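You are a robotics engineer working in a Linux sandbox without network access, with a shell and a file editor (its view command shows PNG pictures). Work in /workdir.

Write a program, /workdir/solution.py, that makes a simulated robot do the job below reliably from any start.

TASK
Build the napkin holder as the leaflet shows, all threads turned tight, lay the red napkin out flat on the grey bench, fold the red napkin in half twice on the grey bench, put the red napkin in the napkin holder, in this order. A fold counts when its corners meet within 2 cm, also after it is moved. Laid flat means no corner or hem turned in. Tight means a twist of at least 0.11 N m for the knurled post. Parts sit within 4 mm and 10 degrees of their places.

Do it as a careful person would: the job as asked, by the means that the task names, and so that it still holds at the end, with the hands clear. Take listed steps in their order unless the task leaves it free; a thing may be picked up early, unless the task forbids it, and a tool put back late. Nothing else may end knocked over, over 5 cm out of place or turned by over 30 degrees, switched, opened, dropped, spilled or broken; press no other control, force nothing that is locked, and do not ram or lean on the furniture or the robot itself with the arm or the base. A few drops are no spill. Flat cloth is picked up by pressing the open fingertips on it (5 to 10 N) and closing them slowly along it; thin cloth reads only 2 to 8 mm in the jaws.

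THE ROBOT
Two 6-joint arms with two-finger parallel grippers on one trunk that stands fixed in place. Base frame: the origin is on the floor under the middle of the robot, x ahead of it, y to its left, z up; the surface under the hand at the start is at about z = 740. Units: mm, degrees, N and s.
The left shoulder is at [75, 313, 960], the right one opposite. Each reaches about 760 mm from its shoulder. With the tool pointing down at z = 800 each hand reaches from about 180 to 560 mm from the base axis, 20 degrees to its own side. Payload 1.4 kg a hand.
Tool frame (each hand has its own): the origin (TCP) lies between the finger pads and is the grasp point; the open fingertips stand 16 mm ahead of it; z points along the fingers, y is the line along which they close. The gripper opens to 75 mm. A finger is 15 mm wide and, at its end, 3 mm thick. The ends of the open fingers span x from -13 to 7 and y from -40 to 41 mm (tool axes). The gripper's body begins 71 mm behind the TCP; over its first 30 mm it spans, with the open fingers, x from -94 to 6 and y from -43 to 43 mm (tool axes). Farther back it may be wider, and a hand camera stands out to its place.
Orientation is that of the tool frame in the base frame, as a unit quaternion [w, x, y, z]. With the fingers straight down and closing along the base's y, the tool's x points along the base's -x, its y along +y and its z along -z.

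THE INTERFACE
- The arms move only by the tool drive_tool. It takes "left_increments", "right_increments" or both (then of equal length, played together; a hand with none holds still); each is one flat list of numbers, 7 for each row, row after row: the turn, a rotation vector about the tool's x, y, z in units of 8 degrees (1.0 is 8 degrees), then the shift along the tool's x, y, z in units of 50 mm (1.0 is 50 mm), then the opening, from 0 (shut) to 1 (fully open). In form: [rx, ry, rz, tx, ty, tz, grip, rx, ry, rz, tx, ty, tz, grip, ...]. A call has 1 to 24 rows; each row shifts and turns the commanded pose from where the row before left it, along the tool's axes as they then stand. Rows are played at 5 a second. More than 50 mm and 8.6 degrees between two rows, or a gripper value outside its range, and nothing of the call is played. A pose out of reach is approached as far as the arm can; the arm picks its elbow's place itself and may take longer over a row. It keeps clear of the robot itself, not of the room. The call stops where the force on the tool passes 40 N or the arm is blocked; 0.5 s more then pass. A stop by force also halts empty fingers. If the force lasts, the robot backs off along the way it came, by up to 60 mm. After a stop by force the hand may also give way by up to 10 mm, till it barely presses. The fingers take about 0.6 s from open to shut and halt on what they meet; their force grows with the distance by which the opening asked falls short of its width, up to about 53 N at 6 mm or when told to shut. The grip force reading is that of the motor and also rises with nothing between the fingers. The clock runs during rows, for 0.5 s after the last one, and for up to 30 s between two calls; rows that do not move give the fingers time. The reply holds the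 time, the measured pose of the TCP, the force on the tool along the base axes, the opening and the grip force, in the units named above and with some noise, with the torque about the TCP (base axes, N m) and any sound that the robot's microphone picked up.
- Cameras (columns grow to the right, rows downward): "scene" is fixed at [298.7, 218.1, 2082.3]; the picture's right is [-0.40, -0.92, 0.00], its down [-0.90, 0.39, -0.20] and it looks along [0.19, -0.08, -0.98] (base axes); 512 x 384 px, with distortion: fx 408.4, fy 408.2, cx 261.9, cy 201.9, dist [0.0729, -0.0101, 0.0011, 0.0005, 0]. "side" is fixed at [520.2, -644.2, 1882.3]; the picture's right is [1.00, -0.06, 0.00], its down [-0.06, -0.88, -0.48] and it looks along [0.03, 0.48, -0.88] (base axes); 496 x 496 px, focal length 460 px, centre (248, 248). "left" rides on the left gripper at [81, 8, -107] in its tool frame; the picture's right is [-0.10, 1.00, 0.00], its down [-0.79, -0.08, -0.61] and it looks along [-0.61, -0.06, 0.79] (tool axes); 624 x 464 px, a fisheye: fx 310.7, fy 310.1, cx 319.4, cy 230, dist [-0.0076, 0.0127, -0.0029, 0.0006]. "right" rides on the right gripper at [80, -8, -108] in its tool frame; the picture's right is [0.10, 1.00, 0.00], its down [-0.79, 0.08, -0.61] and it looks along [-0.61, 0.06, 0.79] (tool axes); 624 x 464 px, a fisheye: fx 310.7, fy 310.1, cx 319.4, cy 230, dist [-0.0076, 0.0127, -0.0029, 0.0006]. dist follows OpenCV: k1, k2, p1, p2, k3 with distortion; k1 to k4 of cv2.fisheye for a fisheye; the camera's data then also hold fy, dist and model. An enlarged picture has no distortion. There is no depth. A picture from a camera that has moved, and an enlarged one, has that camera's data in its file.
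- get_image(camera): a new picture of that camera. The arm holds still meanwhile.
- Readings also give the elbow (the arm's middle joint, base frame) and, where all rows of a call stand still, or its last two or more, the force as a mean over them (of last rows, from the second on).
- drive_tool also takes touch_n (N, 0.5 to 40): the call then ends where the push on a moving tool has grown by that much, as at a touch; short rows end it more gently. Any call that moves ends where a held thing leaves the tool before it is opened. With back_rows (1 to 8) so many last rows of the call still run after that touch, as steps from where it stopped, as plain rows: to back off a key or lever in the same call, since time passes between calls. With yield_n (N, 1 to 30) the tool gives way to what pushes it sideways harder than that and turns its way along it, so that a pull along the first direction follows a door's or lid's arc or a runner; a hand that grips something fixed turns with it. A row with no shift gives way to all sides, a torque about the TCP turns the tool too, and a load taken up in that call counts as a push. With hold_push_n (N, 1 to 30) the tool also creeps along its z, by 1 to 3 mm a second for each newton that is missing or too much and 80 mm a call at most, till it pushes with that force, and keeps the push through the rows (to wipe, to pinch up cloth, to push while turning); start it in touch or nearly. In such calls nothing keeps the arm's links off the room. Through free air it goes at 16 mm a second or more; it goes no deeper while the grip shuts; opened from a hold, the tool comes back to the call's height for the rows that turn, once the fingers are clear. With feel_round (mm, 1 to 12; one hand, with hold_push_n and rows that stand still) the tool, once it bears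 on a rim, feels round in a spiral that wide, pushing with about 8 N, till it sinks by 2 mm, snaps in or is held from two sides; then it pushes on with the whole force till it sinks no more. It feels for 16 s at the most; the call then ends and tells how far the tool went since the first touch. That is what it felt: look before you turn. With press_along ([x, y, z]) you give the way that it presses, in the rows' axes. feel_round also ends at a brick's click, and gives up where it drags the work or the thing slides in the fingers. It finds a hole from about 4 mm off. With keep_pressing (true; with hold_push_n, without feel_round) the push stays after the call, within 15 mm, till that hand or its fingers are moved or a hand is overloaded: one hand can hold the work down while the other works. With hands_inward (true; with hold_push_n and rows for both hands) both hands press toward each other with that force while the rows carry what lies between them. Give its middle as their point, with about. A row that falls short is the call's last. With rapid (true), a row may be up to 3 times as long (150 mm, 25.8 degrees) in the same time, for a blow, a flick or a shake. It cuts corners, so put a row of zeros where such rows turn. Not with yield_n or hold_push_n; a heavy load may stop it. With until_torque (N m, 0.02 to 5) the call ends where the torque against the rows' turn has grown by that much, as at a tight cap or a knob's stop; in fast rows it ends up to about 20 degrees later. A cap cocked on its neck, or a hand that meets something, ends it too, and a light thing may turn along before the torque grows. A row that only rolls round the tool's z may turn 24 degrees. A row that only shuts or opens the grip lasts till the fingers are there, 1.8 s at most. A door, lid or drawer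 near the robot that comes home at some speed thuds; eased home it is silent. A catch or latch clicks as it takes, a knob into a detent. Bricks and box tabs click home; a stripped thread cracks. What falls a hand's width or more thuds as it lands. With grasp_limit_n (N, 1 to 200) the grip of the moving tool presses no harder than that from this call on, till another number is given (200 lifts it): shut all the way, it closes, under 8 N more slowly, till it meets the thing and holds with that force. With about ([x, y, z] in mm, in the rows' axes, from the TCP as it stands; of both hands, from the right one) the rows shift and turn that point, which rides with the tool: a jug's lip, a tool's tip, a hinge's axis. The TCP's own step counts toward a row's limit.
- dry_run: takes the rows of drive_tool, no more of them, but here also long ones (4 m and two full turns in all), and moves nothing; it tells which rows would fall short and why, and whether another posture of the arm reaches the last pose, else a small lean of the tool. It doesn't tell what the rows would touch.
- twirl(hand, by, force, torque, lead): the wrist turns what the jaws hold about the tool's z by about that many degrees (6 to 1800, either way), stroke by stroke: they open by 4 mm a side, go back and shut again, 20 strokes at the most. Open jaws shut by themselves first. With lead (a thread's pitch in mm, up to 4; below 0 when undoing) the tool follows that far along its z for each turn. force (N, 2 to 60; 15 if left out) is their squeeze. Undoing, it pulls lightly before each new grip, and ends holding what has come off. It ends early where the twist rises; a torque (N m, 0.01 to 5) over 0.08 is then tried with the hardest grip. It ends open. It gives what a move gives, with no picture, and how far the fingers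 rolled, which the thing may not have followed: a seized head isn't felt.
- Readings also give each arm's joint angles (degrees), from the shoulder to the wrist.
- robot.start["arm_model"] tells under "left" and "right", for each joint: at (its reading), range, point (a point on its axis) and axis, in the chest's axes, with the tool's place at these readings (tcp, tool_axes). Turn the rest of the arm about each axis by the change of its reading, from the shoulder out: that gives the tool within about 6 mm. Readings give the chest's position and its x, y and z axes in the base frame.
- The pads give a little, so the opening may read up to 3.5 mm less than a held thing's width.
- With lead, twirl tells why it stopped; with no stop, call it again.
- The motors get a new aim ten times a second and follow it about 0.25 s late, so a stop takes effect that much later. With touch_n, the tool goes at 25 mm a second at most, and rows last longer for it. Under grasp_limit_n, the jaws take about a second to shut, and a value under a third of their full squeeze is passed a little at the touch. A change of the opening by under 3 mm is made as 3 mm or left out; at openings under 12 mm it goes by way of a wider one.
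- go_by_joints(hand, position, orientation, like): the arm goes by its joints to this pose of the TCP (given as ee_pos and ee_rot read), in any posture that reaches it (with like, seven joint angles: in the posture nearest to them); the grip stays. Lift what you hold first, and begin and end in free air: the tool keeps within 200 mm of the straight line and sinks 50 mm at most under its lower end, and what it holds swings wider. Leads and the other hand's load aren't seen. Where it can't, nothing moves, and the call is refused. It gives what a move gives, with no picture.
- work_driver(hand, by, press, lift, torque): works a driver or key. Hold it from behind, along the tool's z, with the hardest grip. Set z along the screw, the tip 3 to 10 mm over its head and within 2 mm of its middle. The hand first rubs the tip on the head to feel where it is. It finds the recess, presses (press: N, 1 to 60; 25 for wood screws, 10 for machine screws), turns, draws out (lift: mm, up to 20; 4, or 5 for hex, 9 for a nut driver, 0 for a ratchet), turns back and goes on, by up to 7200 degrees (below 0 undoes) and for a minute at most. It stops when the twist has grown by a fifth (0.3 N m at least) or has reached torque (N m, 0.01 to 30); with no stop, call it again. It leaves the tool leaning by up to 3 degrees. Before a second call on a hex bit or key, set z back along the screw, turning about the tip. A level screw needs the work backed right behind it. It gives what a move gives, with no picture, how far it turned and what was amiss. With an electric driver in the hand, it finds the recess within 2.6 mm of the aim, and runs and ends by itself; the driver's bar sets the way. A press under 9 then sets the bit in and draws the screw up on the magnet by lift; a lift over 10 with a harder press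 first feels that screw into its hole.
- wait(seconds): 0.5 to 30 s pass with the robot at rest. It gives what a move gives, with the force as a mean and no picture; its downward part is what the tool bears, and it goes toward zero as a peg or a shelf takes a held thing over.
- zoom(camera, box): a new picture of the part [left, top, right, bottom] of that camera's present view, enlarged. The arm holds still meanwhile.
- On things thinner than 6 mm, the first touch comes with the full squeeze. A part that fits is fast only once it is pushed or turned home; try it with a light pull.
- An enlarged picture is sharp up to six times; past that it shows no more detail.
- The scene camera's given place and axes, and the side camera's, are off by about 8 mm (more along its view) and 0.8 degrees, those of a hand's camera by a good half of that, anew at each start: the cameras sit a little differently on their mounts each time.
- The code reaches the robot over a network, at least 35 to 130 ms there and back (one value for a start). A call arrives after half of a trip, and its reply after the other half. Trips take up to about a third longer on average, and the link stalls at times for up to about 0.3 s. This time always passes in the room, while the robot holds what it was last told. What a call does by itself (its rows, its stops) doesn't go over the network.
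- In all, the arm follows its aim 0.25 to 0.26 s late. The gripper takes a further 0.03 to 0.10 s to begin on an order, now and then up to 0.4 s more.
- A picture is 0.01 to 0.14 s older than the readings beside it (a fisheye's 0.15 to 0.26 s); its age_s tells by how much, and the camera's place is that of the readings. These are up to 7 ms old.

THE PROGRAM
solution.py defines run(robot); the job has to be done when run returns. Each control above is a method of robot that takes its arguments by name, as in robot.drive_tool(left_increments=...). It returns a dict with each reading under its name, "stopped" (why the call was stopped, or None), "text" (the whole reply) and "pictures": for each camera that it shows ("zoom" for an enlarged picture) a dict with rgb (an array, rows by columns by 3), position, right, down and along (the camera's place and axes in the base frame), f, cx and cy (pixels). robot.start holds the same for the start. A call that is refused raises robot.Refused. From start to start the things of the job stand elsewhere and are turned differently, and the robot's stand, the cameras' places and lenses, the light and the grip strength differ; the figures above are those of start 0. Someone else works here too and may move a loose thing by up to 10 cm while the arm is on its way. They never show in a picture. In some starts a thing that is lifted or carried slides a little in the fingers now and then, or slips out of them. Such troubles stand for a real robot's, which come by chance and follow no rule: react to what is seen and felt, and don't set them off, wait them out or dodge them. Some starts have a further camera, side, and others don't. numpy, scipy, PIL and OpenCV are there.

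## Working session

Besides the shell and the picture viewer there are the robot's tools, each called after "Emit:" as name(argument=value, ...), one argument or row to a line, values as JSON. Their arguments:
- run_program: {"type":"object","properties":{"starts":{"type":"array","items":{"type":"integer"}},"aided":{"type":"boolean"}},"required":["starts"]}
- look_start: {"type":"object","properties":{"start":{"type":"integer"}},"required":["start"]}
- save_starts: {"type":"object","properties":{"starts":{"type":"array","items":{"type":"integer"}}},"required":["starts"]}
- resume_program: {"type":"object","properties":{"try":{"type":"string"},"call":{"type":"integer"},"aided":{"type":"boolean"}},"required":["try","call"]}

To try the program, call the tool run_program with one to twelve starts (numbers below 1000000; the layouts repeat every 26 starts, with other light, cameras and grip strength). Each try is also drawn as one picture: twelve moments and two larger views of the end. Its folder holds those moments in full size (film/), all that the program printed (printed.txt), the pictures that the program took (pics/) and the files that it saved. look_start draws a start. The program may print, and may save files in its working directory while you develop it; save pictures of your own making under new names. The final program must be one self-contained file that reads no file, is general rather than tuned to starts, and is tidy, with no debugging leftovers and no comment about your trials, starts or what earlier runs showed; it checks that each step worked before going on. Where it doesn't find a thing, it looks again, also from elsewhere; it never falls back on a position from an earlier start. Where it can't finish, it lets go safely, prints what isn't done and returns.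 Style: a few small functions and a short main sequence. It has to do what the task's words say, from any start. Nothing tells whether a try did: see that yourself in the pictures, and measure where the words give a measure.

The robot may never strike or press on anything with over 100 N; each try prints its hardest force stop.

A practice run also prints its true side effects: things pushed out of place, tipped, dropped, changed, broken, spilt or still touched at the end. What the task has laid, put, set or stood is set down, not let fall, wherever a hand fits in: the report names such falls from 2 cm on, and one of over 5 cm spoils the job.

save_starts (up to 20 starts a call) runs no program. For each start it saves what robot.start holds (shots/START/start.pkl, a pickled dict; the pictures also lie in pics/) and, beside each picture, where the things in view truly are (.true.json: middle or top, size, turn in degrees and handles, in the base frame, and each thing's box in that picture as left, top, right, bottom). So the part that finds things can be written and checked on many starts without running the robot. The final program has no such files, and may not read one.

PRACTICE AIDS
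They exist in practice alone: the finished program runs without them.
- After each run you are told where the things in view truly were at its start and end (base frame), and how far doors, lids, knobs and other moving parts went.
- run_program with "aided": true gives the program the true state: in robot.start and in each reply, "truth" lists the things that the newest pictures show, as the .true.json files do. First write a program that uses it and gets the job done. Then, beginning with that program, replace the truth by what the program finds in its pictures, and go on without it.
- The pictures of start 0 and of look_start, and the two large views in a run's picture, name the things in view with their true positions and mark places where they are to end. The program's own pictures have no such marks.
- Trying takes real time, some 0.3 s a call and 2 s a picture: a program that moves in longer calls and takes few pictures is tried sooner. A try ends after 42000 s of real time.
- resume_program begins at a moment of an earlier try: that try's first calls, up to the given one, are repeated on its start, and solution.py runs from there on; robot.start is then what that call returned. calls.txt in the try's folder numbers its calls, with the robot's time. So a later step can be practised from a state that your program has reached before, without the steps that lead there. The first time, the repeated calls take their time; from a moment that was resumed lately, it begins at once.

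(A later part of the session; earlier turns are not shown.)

View /workdir/a.png

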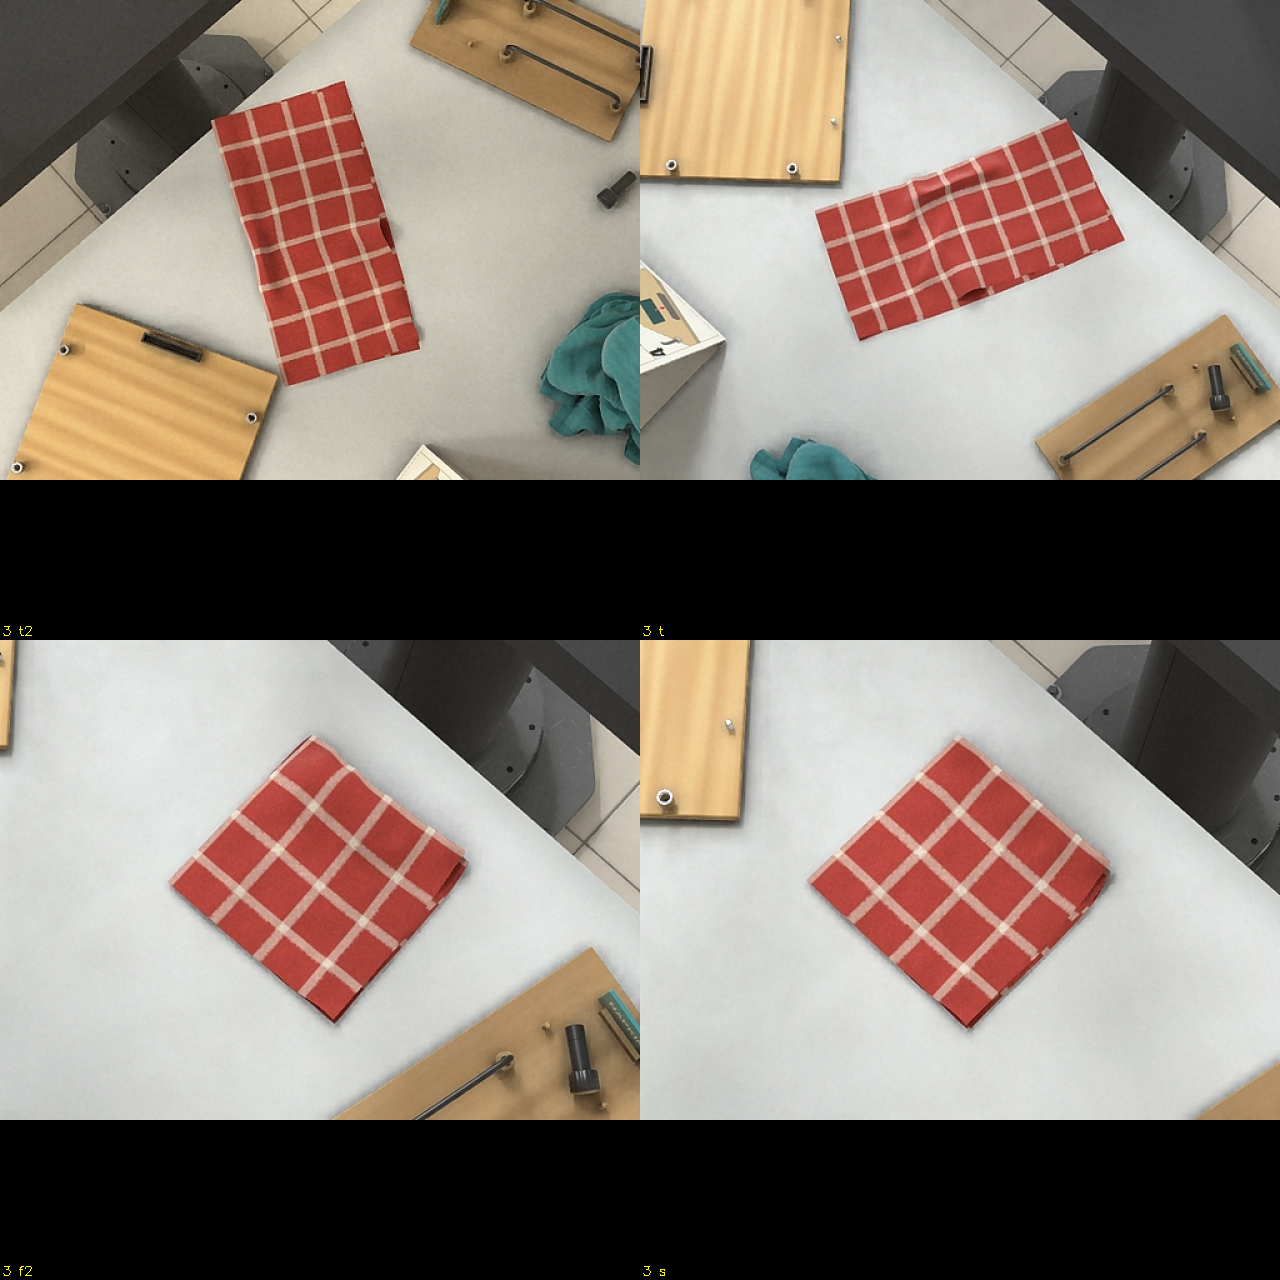

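```bash
cd /workdir; ./py - <<'E'
import glob,re
for f in sorted(glob.glob('/workdir/runs/090_*/log.txt')+glob.glob('/workdir/runs/12[26]_*/log.txt')+glob.glob('/workdir/runs/1[45]?_*/log.txt')):
    L=open(f).read().split('\n'); i=0
    while i<len(L):
        if 'pinched 1.5' in L[i] and 'after' in L[i+1] and 'seen' in L[i-1]:
            j=i; s=[]
            for l in L[i-2:i]:
                m=re.search(r'seen (\w)\w+ \[(.*)\] (....)',l)
                if m: s.append(f"{m[1]}[{' '.join(m[2].split())}]")
            while j<len(L) and 'laid' not in L[j] and 'Trace' not in L[j] and j<i+40:
                m=re.search(r'after (\w)\w+ (.*)',L[j])
                if m: s.append(m[1]+m[2])
                elif 'pinched' in L[j]: s.append('|')
                j+=1
            print(f.split('/')[-2].replace('start',''),' '.join(s),'=>',re.sub(' +',' ',L[min(j,len(L)-1)].split('laid')[-1])[:62]); i=j
        i+=1
E
```

```text
090_0 l[-2 -1] r[-3 -1] | l-2.7 r-4.7 =>  [[170, -187, 0], [157, -182, 2], [165, 185, 1], [167, 188, -1
090_0 l[2 -4] | l7.0 | l8.8 | l9.4 | l-18.8 | | =>  pinched 1.5 [('left', 2.3), ('right', 2.3)]
090_0 l[0 -3] | l-0.1 | r-7.6 | r-11.0 | r-8.6 => Traceback (most recent call last):
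090_11 l[-1 2] r[-1 0] | l1.5 r3.4 =>  [[169, 182, 6], [167, -182, 0], [172, -188, -1], [172, 190, -
090_11 l[-2 -1] | l9.7 | l2.6 | r9.7 | r-17.5 | r-13.6 | r-13.3 | | =>  hold [ 698. -226.] [650. 131.] 0.0 0.4 155 -172 False 55.1259
090_16 l[-2 2] r[-2 1] | l-0.9 r6.2 | r6.1 | r1.4 =>  [[171, 186, 1], [152, -184, -1], [136, -204, 4], [171, 164, -
090_16 l[3 -11] | l-2.4 | r2.8 | r-1.0 =>  [[177, -131, 3], [101, -100, -1], [74, -115, -1], [154, -128,
090_16 l[-1 0] r[-1 0] | l5.0 r-0.6 =>  [[171, -188, -1], [171, -185, 0], [175, 188, 0], [177, 189, -
090_16 l[-2 -6] | l3.3 | r4.1 =>  [[141, -115, -1], [117, -117, 0], [138, -117, 2], [142, -111,
090_2 l[-3 2] r[-1 1] | l-0.8 r-0.6 =>  [[174, 190, -1], [171, -186, -1], [171, -186, 0], [176, 185, 
090_2 r[2 6] | r-2.9 | l3.4 =>  [[185, 98, -1], [185, 98, 0], [160, 112, -1], [157, 110, -1]]
090_2 l[-3 2] r[1 1] | l0.1 r-0.8 =>  [[169, -189, -1], [170, -186, -1], [174, 188, -1], [174, 184,
090_2 r[9 12] | r-3.9 | l4.5 =>  [[183, 130, -1], [160, 133, -1], [178, 116, -1], [184, 115, 0
090_24 l[-3 2] r[-1 1] | l-0.4 r1.5 =>  [[175, 195, -1], [178, -182, -1], [173, -173, 0], [174, 195, 
090_24 l[-1 -3] | l-0.8 | r0.4 =>  [[183, -93, -1], [182, -85, -1], [153, -92, -1], [163, -101, 
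090_3 l[-2 2] r[-1 -1] | l0.1 r-1.8 =>  [[169, 190, -1], [173, -184, -1], [172, -190, 4], [170, 185, 
090_3 l[-2 0] | l-0.1 | r2.8 =>  [[170, -105, 0], [154, -110, -1], [147, -112, -1], [156, -103
090_3 l[-2 1] r[-1 0] | l-3.8 r-2.1 =>  [[169, 187, -1], [170, -187, -1], [162, -190, -1], [170, 180,
090_3 l[-2 -2] | l-1.0 | r-1.1 =>  [[184, -114, -1], [173, -108, -1], [167, -112, -1], [171, -11
090_5 l[-3 0] r[-2 0] | l4.1 r-0.8 =>  [[171, 192, -1], [173, -186, -1], [172, -189, 0], [169, 183, 
090_5 r[9 16] | r2.3 | | l-2.6 | | => Traceback (most recent call last):
090_9 l[-1 4] r[-2 1] | l-0.3 r4.5 =>  [[171, 188, -1], [165, -182, 6], [169, -189, -1], [171, 183, 
090_9 r[-1 5] | r4.2 | l1.4 =>  [[141, 129, 1], [147, 107, 6], [172, 104, -1], [147, 124, 4]]
122_3 l[-2 3] r[-1 -2] | l-4.5 r-1.7 | l1.0 =>  381 x 175 166 157 157 y 193 184 188 189 z -1 -1 3 0 [18.0, 18
126_11 l[-1 3] r[-3 -2] | l10.0 r-4.7 | l7.2 r-1.8 | l1.5 =>  383 x 174 165 140 152 y-177 -171 204 196 z -1 0 2 -1
126_11 l[10 -3] r[1 8] | l12.0 r10.1 | l13.5 r5.4 | r4.5 | r-18.7 => Traceback (most recent call last):
126_13 l[-2 4] r[-2 1] | l-7.4 r3.8 | l-8.2 r3.4 | l-7.1 | l18.7 | | | l4.7 r6.4 =>  pinched 3.0 [('left', 2.0), ('right', 2.2)]
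126_13 l[0 -1] r[0 3] | l-1.6 r6.9 | r3.8 | r3.8 | r2.8 =>  384 x 169 156 139 154 y 189 -187 -193 178 z -1 -1 16 0
126_13 l[-3 -2] r[1 5] | l2.7 r9.2 | r6.9 | r-15.3 | r-11.0 => 
126_16 l[-2 2] r[-3 1] | l-1.5 r6.0 | r7.5 | r-17.0 | r-9.9 | | =>  hold [ 295. -287.] [288. 94.] 0.8 0.8 336 1 True 10.175049309
126_2 l[-3 2] r[-1 3] | r5.7 | l-2.3 r0.8 =>  386 x 176 166 149 123 y 191 -184 -167 200 z -1 -1 1 0
126_24 l[-3 1] r[-4 6] | l0.1 r8.9 | r9.2 | r-18.0 | r-13.5 | | l0.9 r9.2 | r-13.2 | r-14.4 | r-8.2 =>  seen right [-4 7] 0.93508184 0.80487060546875
126_24 l[-3 1] r[-4 8] | l0.6 r8.6 | r0.7 =>  380 x 173 169 150 157 y 195 -182 -184 190 z -1 -1 2 0
126_24 l[-5 -1] r[0 17] | l-0.2 r2.4 =>  27 x 175 178 174 162 y 106 84 79 102 z -1 0 4 -1
126_3 l[-2 3] r[-2 -1] | l5.0 r6.3 | l4.1 r5.1 | l3.9 r-16.5 | l0.4 r-11.0 | | => r14 open 0.95 share 0.97: sim 751 real 2094 call 410
126_5 l[-3 0] r[-4 -1] | l-3.7 r12.1 | l3.5 r8.1 | r1.5 =>  388 x 190 156 135 148 y 179 -198 -205 169 z -1 -1 -1 0
126_9 l[0 2] r[-4 2] | l3.6 r-7.9 | l2.3 r-6.2 | r-2.0 =>  376 x 151 163 195 183 y 189 -182 -181 193 z 3 9 -1 -1
126_9 l[-5 -1] r[-2 5] | l-0.4 r-1.8 =>  34 x 160 169 169 168 y 70 68 100 100 z -1 11 -1 -1
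141_26 l[0 -3] r[-5 6] | l1.6 r-0.1 =>  11 126 x 208 168 169 203 y -1 102 110 -11 z 0 1 -1 -1
141_28 l[-4 0] r[-3 7] | l1.3 r3.2 =>  54 149 x 178 172 180 198 y 93 84 -56 -5 z 0 -1 -1 2
141_29 l[-4 1] r[-3 6] | l-0.0 r-4.3 | l5.3 =>  53 116 x 167 172 142 138 y 85 64 13 129 z -1 -1 -1 0
141_30 l[-1 -2] r[2 2] | l2.6 r-3.8 =>  9 52 x 130 162 166 165 y 103 71 73 64 z -1 3 -1 -1
141_31 l[-5 -2] r[-7 9] | l-0.9 r5.9 | r5.7 | r-18.7 | r7.1 =>  37 370 x 326 -21 -35 335 y 46 32 -2 14 z -1 -1 -1 -1
141_32 l[-2 2] r[2 3] | l-0.8 r0.8 =>  31 159 x 194 165 152 193 y 22 -93 -101 53 z -1 -1 4 -1
141_33 l[0 2] | tstop); the commanded pose is now the mea =>  239 418 x -3 166 266 30 y 171 193 -149 -185 z -1 -1 6 -1
141_33 l[-1 -1] r[0 0] | l-1.1 r0.5 =>  12 150 x 176 165 201 202 y 94 98 -45 -47 z -1 -1 3 4
141_35 l[-6 1] r[-4 7] | l2.8 r4.5 =>  28 138 x 171 198 204 166 y 95 -38 -12 96 z 4 6 13 -1
141_35 l[-5 -4] r[-2 2] | l7.2 r1.8 | l0.8 =>  33 127 x 142 151 190 191 y 80 99 11 -22 z 10 -1 -1 -1
141_39 l[0 -1] r[-2 3] | l0.9 r-1.6 =>  40 149 x 158 169 167 188 y -33 103 99 -45 z 22 0 -1 -1
141_39 l[0 -2] r[-2 4] | l-1.7 r0.2 =>  33 138 x 170 164 159 183 y 99 91 -16 -38 z 1 -1 -1 -1
141_42 l[-5 -2] r[-3 6] | l10.2 r-2.3 | l6.9 | l-0.6 =>  49 160 x 122 167 205 141 y 132 -22 9 114 z 0 -2 2 -1
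143_2 l[-5 -4] r[-1 0] | l-0.7 r4.5 =>  6 46 x 171 167 173 174 y 80 34 72 78 z 0 -1 -1 0
144_3 l[-2 3] r[-1 -2] | l-0.4 r-1.3 =>  8 381 x 171 172 171 171 y 190 -185 -191 185 z -1 -1 4 0
145_2 l[-3 1] r[-2 2] | l0.8 r-1.5 =>  7 378 x 175 167 174 176 y 193 -185 -183 190 z -1 -1 -1 -1
145_2 l[-4 2] r[3 9] | l3.2 r2.2 =>  49 174 x 172 232 173 152 y 49 -68 92 87 z 22 2 -1 -1
151_2 l[-5 0] r[3 10] | l7.5 r8.6 | l7.6 r10.6 | r-13.1 | r-11.7 => Traceback (most recent call last):
152_3 l[-2 1] r[2 8] | l-0.1 r3.8 =>  6 14 x 170 170 170 159 y 97 95 93 96 z -1 1 7 -1
```

```bash
cd /workdir/dev; cat flatcheck.py vc.py | head -60; rm -f ../a.png; ../py pick.py 141 5 330 26/n08@ 26/n28@ 26/n30@ 26/n33@ 26/n36@ 29/n38@ 32/n11@ 32/n24@ 33/n05@ 33/n16@ 33/n19@ 35/n09@ 35/n18@ 35/n20@ 37/n23@ 37/n43@ 39/n20@ 39/n24@ 42/n27@ 29/n05@
```

```text
from vc import *
import glob,re,sys
rows=[]
for f in sorted(glob.glob(f'/workdir/runs/{sys.argv[1]}_start*/r*.pk')):
    r,n=f.split('/')[-2],f.split('/')[-1][:-3]
    if not re.fullmatch(r'r\d+',n): continue
    v=kept(r,n)
    if not v.truth or v.truth[0]['lies_open']<0.88: continue
    c=cl(r,n); tips=sorted(c.tips,key=lambda t:-t.true)[:4]
    corners=np.array([t.place for t in c.tips if any(t is u for u in tips)])
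    hems=np.linspace(corners,np.roll(corners,1,0),24)
    rows.append((c.open,f'{r[9:]}/{n} {c.open:.2f} sh {c.share:.2f} {int(is_flat(c))} t {tips[-1].true:.2f} hem {norm(hems[-1]-hems[0]).min():.0f} bow {norm(hems[...,None,:]-c.outline).min(-1).max():.0f}'))
rows=[r[1] for r in sorted(rows)]
for i in range(0,len(rows),3): print(' | '.join(rows[i:i+3]))
import os
from util import *
def cl(run,name):
    v=kept(run,name); low,high=v.on_level(box((0,v.size[0]-1),(0,v.size[1]-1),(0,))[:,:2],742).min(0)[:2],v.on_level(box((0,v.size[0]-1),(0,v.size[1]-1),(0,))[:,:2],742).max(0)[:2]
    c=Cloth(Plan(v,742,np.maximum(low,(120,-800)),np.minimum(high,(900,600)),1.0),v.grey); c.tc=(np.array(v.truth[0]['own_corners'])+v.off)[:,:2] if v.truth else []; c.open=v.truth[0]['lies_open'] if v.truth else 0
    c.marks=getattr(v,'marks',[])
    return c
def drawcloth(c,extra=(),scale=1.0,pad=40):
    im=c.plan.rgb.copy(); P=lambda p: tuple(int(round(v)) for v in c.plan.cells(p)[::-1])
    for p in c.outline[::3]: im[P(p)[::-1]]=(255,255,0)
    for t in c.tips:
        cv2.circle(im,P(t.place),2,(0,0,255),-1)
        if t.true>0.05: cv2.putText(im,'%d'%(t.true*100),P(t.place-14*unit(t.ways.sum(0))+[4,-10]),0,.5,(0,0,160),2)
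    for i,p in enumerate(extra): cv2.circle(im,P(p),4,(0,255,0),1); cv2.putText(im,str(i),P(p),0,.5,(0,255,255),1)
    for a,b in getattr(c,'marks',[]): cv2.line(im,P(a),P(b),(255,255,255),2)
    u=c.plan.cells(c.outline); a=np.maximum(u.min(0)-pad,0).astype(int); b=(u.max(0)+pad).astype(int)
    return cv2.resize(im[a[0]:b[0],a[1]:b[1]],None,fx=scale,fy=scale,interpolation=cv2.INTER_CUBIC)
```

View /workdir/a.png

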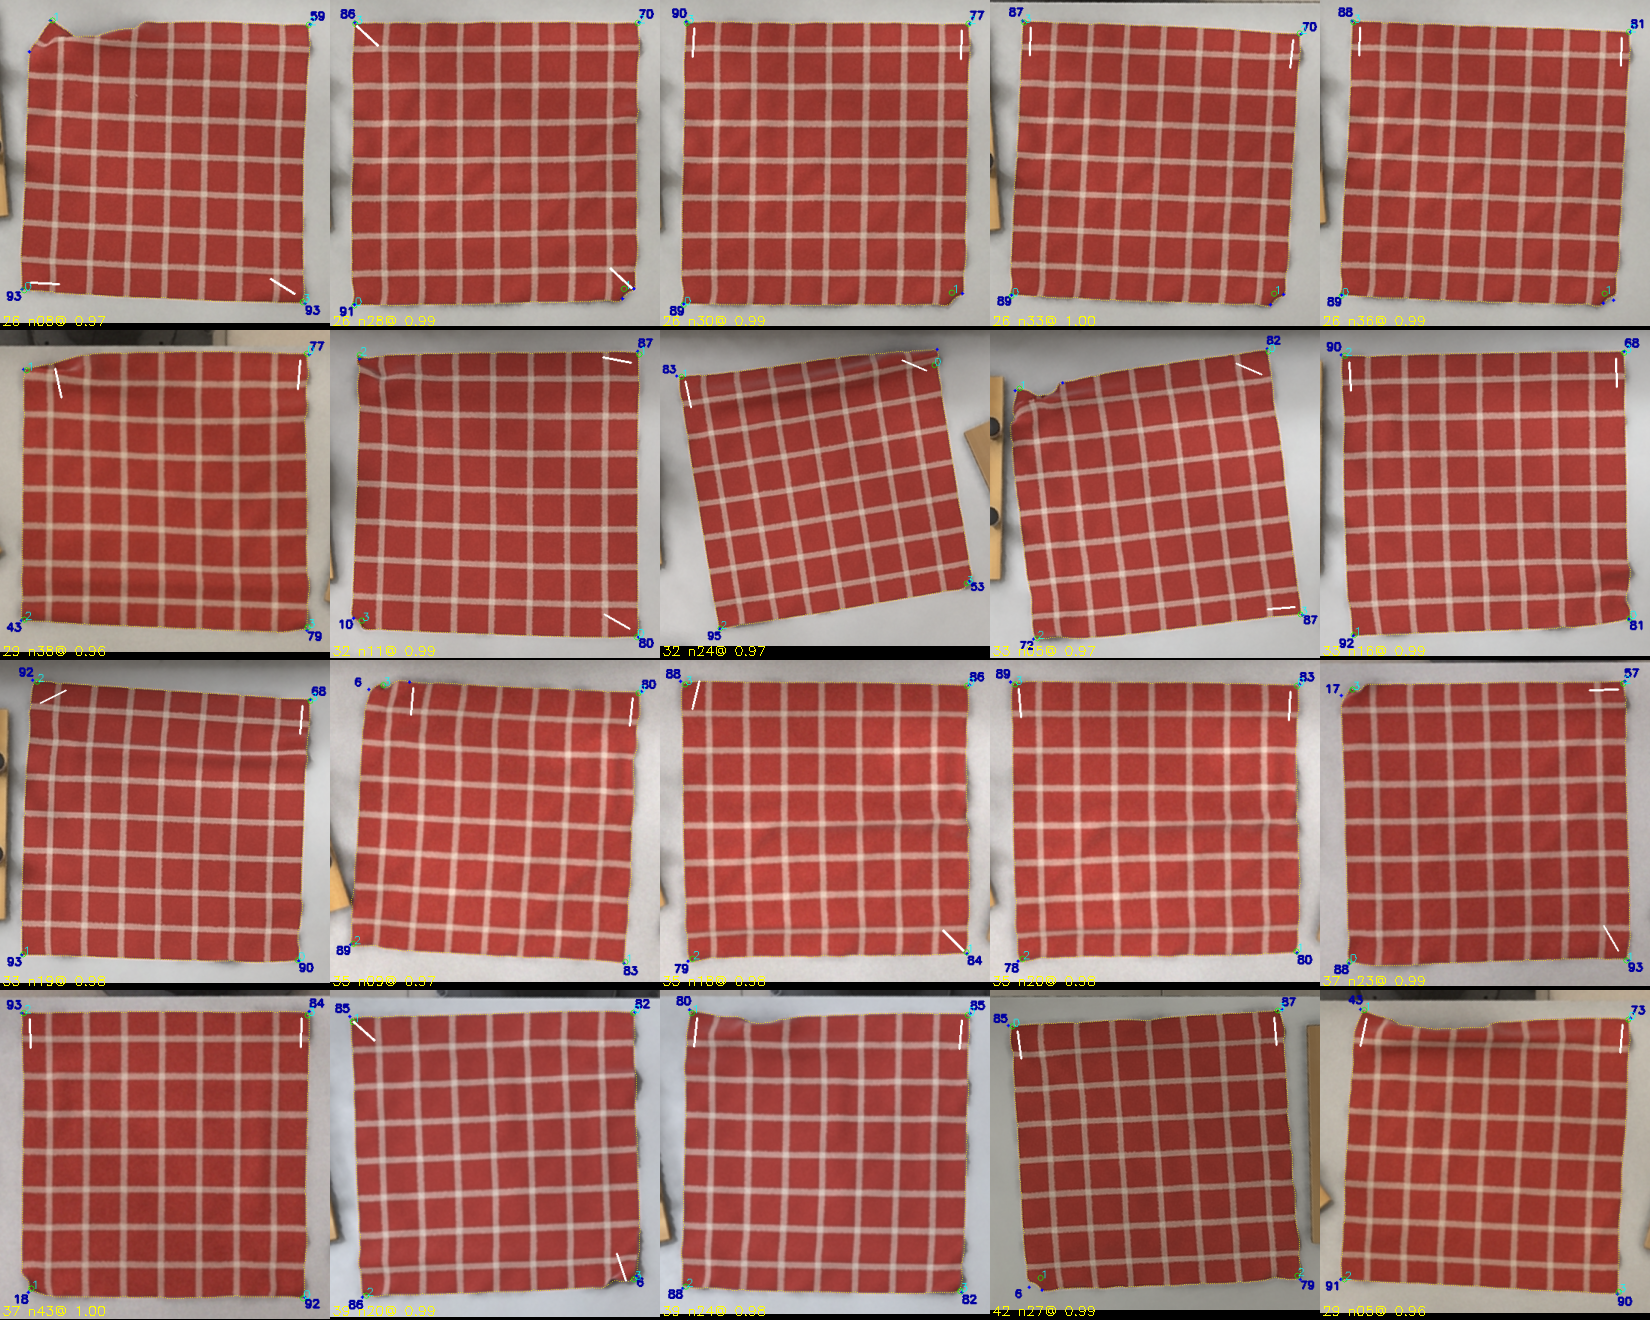

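```bash
cd /workdir/dev; rm -f ../a.png; ../py pick.py 141 6 280 26/n06@ 29/n03@ 29/n06@ 29/n22@ 29/n26@ 29/n33@ 29/n36@ 29/n42@ 30/n04@ 30/n07@ 30/n14@ 30/n17@ 30/n21@ 31/n06@ 31/n09@ 32/n03@ 32/n09@ 32/n14@ 32/n22@ 33/n03@ 33/n09@ 33/n13@ 33/n17@ 33/n37@ 35/n34@ 37/n33@ 37/n41@ 39/n22@ 42/n28@ 42/n33@; sed -i "s#/r\*.pk#/n*.pk#; s#r'r\\\\d+'#r'n\\\\d+'#; s/<0.88/<0.955/" flatcheck.py; ../py flatcheck.py 141
```

```text
26/n07 0.96 sh 0.98 0 t 0.00 hem 350 bow 23 | 29/n05 0.96 sh 0.98 0 t 0.43 hem 369 bow 23 | 29/n10 0.96 sh 0.97 0 t 0.01 hem 354 bow 12
29/n38 0.96 sh 0.97 0 t 0.00 hem 334 bow 16 | 31/n15 0.96 sh 0.99 1 t 0.70 hem 362 bow 7 | 31/n16 0.96 sh 0.99 1 t 0.68 hem 362 bow 7
31/n19 0.96 sh 0.98 0 t 0.66 hem 357 bow 8 | 32/n23 0.96 sh 0.98 0 t 0.00 hem 336 bow 10 | 32/n36 0.96 sh 0.97 0 t 0.00 hem 361 bow 7
33/n04 0.96 sh 0.97 0 t 0.00 hem 342 bow 12 | 35/n07 0.96 sh 0.98 0 t 0.04 hem 349 bow 12 | 35/n12 0.96 sh 0.99 1 t 0.77 hem 364 bow 7
35/n13 0.96 sh 0.99 1 t 0.78 hem 363 bow 7 | 35/n21 0.96 sh 0.99 1 t 0.82 hem 363 bow 5 | 35/n22 0.96 sh 0.99 1 t 0.81 hem 363 bow 5
37/n44 0.96 sh 0.96 0 t 0.23 hem 340 bow 8 | 42/n11 0.96 sh 0.97 0 t 0.53 hem 359 bow 8 | 42/n12 0.96 sh 0.99 1 t 0.52 hem 367 bow 6
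42/n13 0.96 sh 0.99 1 t 0.52 hem 367 bow 6 | 26/n08 0.97 sh 0.98 0 t 0.00 hem 349 bow 23 | 26/n13 0.97 sh 0.99 1 t 0.71 hem 369 bow 5
26/n14 0.97 sh 0.99 1 t 0.70 hem 370 bow 6 | 26/n31 0.97 sh 0.98 0 t 0.02 hem 350 bow 14 | 28/n03 0.97 sh 0.99 1 t 0.79 hem 364 bow 3
28/n04 0.97 sh 0.99 1 t 0.79 hem 365 bow 3 | 30/n23 0.97 sh 0.99 1 t 0.74 hem 367 bow 6 | 30/n24 0.97 sh 0.99 1 t 0.73 hem 367 bow 6
32/n24 0.97 sh 0.99 0 t 0.00 hem 344 bow 9 | 32/n37 0.97 sh 0.98 0 t 0.01 hem 362 bow 6 | 32/n38 0.97 sh 0.98 1 t 0.33 hem 362 bow 5
32/n39 0.97 sh 0.98 1 t 0.32 hem 362 bow 5 | 33/n05 0.97 sh 0.98 0 t 0.00 hem 351 bow 12 | 35/n08 0.97 sh 0.99 0 t 0.03 hem 352 bow 12
35/n09 0.97 sh 0.99 0 t 0.07 hem 352 bow 12 | 37/n03 0.97 sh 0.98 1 t 0.57 hem 361 bow 7 | 37/n04 0.97 sh 0.98 1 t 0.59 hem 361 bow 7
37/n10 0.97 sh 0.98 1 t 0.78 hem 361 bow 9 | 37/n11 0.97 sh 0.98 1 t 0.80 hem 362 bow 9 | 37/n21 0.97 sh 0.98 0 t 0.00 hem 350 bow 16
37/n34 0.97 sh 1.00 1 t 0.65 hem 365 bow 9 | 37/n35 0.97 sh 1.00 1 t 0.68 hem 365 bow 8 | 37/n45 0.97 sh 1.00 0 t 0.20 hem 363 bow 7
39/n19 0.97 sh 0.98 0 t 0.02 hem 341 bow 15 | 39/n25 0.97 sh 0.97 1 t 0.83 hem 360 bow 5 | 39/n26 0.97 sh 0.97 1 t 0.83 hem 361 bow 5
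26/n29 0.98 sh 1.00 0 t 0.07 hem 364 bow 7 | 31/n11 0.98 sh 1.00 1 t 0.82 hem 366 bow 5 | 31/n12 0.98 sh 1.00 1 t 0.82 hem 366 bow 5
31/n20 0.98 sh 0.99 1 t 0.70 hem 364 bow 7 | 31/n21 0.98 sh 0.99 1 t 0.78 hem 363 bow 7 | 33/n18 0.98 sh 0.99 0 t 0.70 hem 357 bow 5
33/n19 0.98 sh 0.99 0 t 0.69 hem 357 bow 5 | 33/n21 0.98 sh 0.99 1 t 0.85 hem 366 bow 4 | 33/n22 0.98 sh 0.99 1 t 0.88 hem 365 bow 4
35/n18 0.98 sh 0.99 0 t 0.80 hem 359 bow 5 | 35/n19 0.98 sh 0.99 0 t 0.79 hem 358 bow 5 | 35/n20 0.98 sh 0.99 0 t 0.78 hem 358 bow 5
35/n37 0.98 sh 1.00 1 t 0.80 hem 364 bow 5 | 35/n38 0.98 sh 1.00 1 t 0.80 hem 363 bow 5 | 37/n22 0.98 sh 1.00 0 t 0.05 hem 356 bow 14
39/n06 0.98 sh 0.99 1 t 0.42 hem 362 bow 6 | 39/n07 0.98 sh 0.99 1 t 0.45 hem 361 bow 6 | 39/n21 0.98 sh 0.99 0 t 0.75 hem 360 bow 6
39/n23 0.98 sh 0.99 0 t 0.82 hem 370 bow 17 | 39/n24 0.98 sh 0.99 0 t 0.80 hem 370 bow 16 | 42/n26 0.98 sh 1.00 0 t 0.05 hem 364 bow 7
26/n28 0.99 sh 1.00 0 t 0.04 hem 353 bow 14 | 26/n30 0.99 sh 1.00 0 t 0.05 hem 358 bow 13 | 26/n32 0.99 sh 1.00 0 t 0.03 hem 357 bow 14
26/n34 0.99 sh 1.00 0 t 0.05 hem 362 bow 7 | 26/n35 0.99 sh 1.01 0 t 0.05 hem 358 bow 13 | 26/n36 0.99 sh 1.01 0 t 0.05 hem 366 bow 7
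29/n11 0.99 sh 1.00 1 t 0.35 hem 368 bow 8 | 29/n12 0.99 sh 1.00 1 t 0.37 hem 369 bow 8 | 31/n32 0.99 sh 1.00 1 t 0.80 hem 372 bow 5
31/n33 0.99 sh 1.00 1 t 0.78 hem 372 bow 5 | 32/n11 0.99 sh 1.00 0 t 0.01 hem 345 bow 13 | 33/n16 0.99 sh 1.00 1 t 0.68 hem 360 bow 6
33/n43 0.99 sh 1.01 1 t 0.34 hem 366 bow 8 | 33/n44 0.99 sh 1.01 1 t 0.29 hem 368 bow 10 | 33/n45 0.99 sh 1.01 1 t 0.31 hem 369 bow 10
33/n46 0.99 sh 1.01 1 t 0.31 hem 366 bow 8 | 33/n47 0.99 sh 1.01 1 t 0.28 hem 367 bow 8 | 33/n48 0.99 sh 1.01 1 t 0.32 hem 367 bow 7
33/n49 0.99 sh 1.01 1 t 0.28 hem 367 bow 8 | 33/n50 0.99 sh 1.01 1 t 0.31 hem 369 bow 9 | 33/n51 0.99 sh 1.01 1 t 0.33 hem 367 bow 7
33/n52 0.99 sh 1.01 1 t 0.32 hem 367 bow 7 | 33/n53 0.99 sh 1.01 1 t 0.30 hem 369 bow 9 | 33/n54 0.99 sh 1.01 1 t 0.33 hem 369 bow 9
33/n55 0.99 sh 1.01 1 t 0.30 hem 366 bow 9 | 33/n56 0.99 sh 1.01 1 t 0.29 hem 366 bow 8 | 33/n57 0.99 sh 1.01 1 t 0.29 hem 369 bow 9
33/n58 0.99 sh 1.01 1 t 0.35 hem 369 bow 9 | 33/n59 0.99 sh 1.01 1 t 0.32 hem 369 bow 9 | 37/n23 0.99 sh 1.00 0 t 0.17 hem 358 bow 12
37/n42 0.99 sh 1.00 0 t 0.18 hem 365 bow 7 | 37/n46 0.99 sh 1.01 1 t 0.21 hem 367 bow 7 | 37/n47 0.99 sh 1.01 0 t 0.20 hem 367 bow 6
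39/n20 0.99 sh 0.99 0 t 0.07 hem 354 bow 12 | 42/n27 0.99 sh 1.00 0 t 0.07 hem 365 bow 8 | 26/n33 1.00 sh 1.01 0 t 0.04 hem 356 bow 14
32/n15 1.00 sh 1.01 1 t 0.71 hem 367 bow 7 | 32/n16 1.00 sh 1.01 1 t 0.72 hem 367 bow 7 | 37/n43 1.00 sh 1.01 0 t 0.18 hem 365 bow 8
```

View /workdir/a.png

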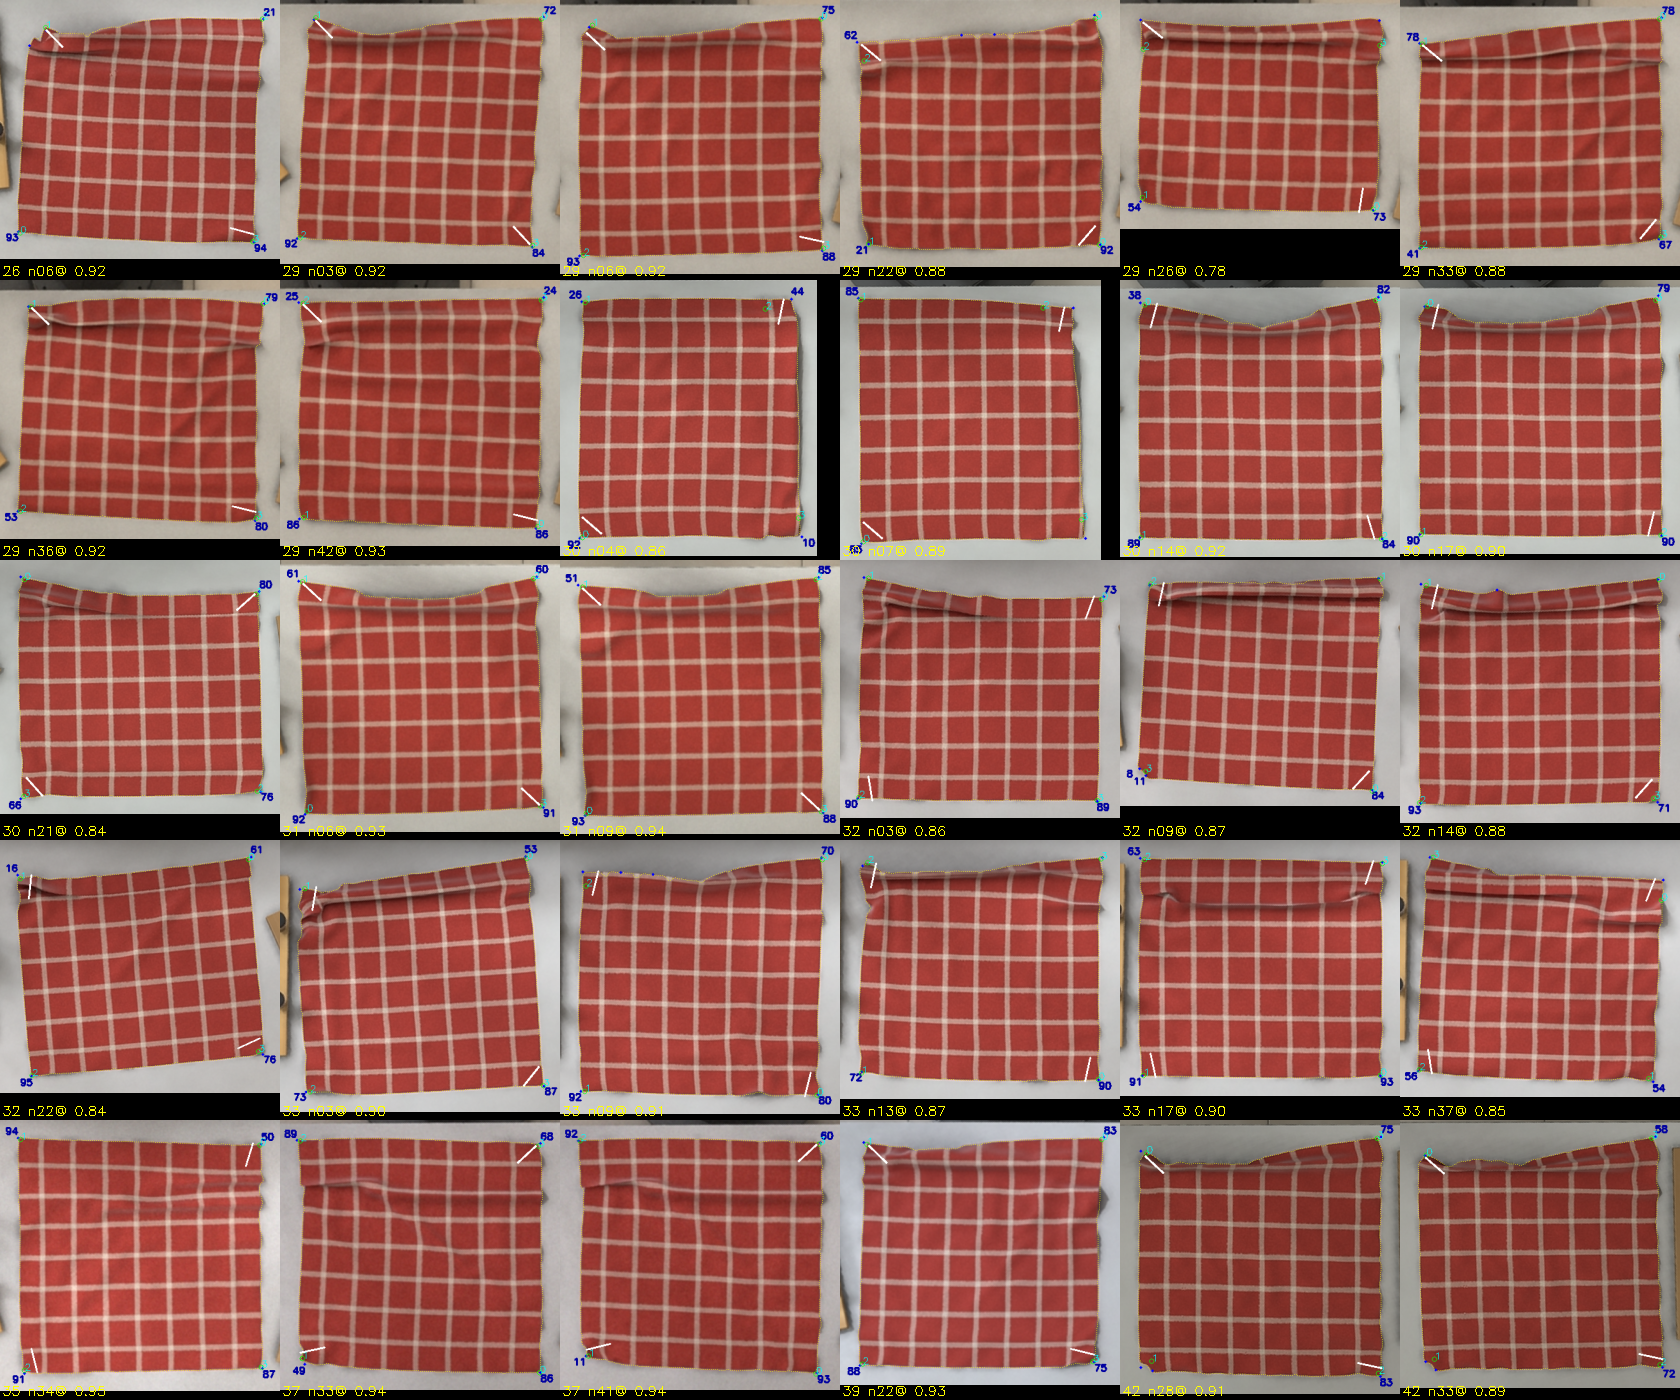

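```bash
cd /workdir/dev; rm -f ../a.png; ../py pick.py 141 7 240 $(for i in 24 25 26 27 28 30 31; do echo 37/n$i@; done; for i in 03 04 34 35 36 37 38; do echo 39/n$i@; done; for i in 01 02 03 04 05 06 07 08 09 17 18 19 20 21; do echo 42/n$i@; done; for i in 13 14 15 16 17 18 19 20 21 22 23 24 25 26; do echo 28/n$i@; done); sed -n '/checkpoint n35/,/checkpoint n37/p' ../runs/141_start39/log.txt | cut -c1-110 | head -30
```

```text
[checkpoint n35: call 1549]
n35 open 0.73 share 0.73 size [280. 380.]: sim 2559 real 4875 call 1549
STORY 35:73
   hold [582. 233.] [305. 249.] 0.77 0.82 287 -93 False inf
   hold [305. 249.] [ 296. -101.] 0.82 0.41 275 -2 False 11.600098619329389
STORY r
ST from 240 444 x-203 -214   24   22 y 207 -152 -174  172 z  2   1   4  -1 12 [327.  75. 742.] [549.  30. 810.
   seen left [-1 -1] 0.96098924 0.79571533203125
   seen right [-1  7] 0.93292457 0.78924560546875
   pinched 1.5 [('left', 2.4), ('right', 2.1)]
   down [2.4, 2.1]
[checkpoint lay the napkin out flat: call 1581]
ST laid 229 442 x 236  218    5   11 y 207 -144 -170  164 z -1  -1   0  -1
[checkpoint n36: call 1585]
n36 open 0.75 share 0.74 size [283. 377.]: sim 2620 real 4997 call 1585
STORY 36:75
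   hold [ 296. -177.] [304. 173.] 0.9 0.41 297 -1 False 11.600098619329389
STORY r
ST from 229 442 x  25   13 -199 -199 y 174 -178 -207  127 z -1  -1   0  -1 12 [327.  -4. 742.] [549.  30. 810.
   seen left [ 0 -2] 0.95244914 0.80438232421875
   seen right [-2  0] 0.9635923 0.77178955078125
   pinched 1.5 [('left', 1.8), ('right', 1.8)]
   down [1.8, 1.8]
[checkpoint lay the napkin out flat: call 1608]
ST laid 240 429 x  31   -7  231  239 y 162 -184 -217  132 z  0   4   1  -1
[checkpoint n37: call 1612]
```

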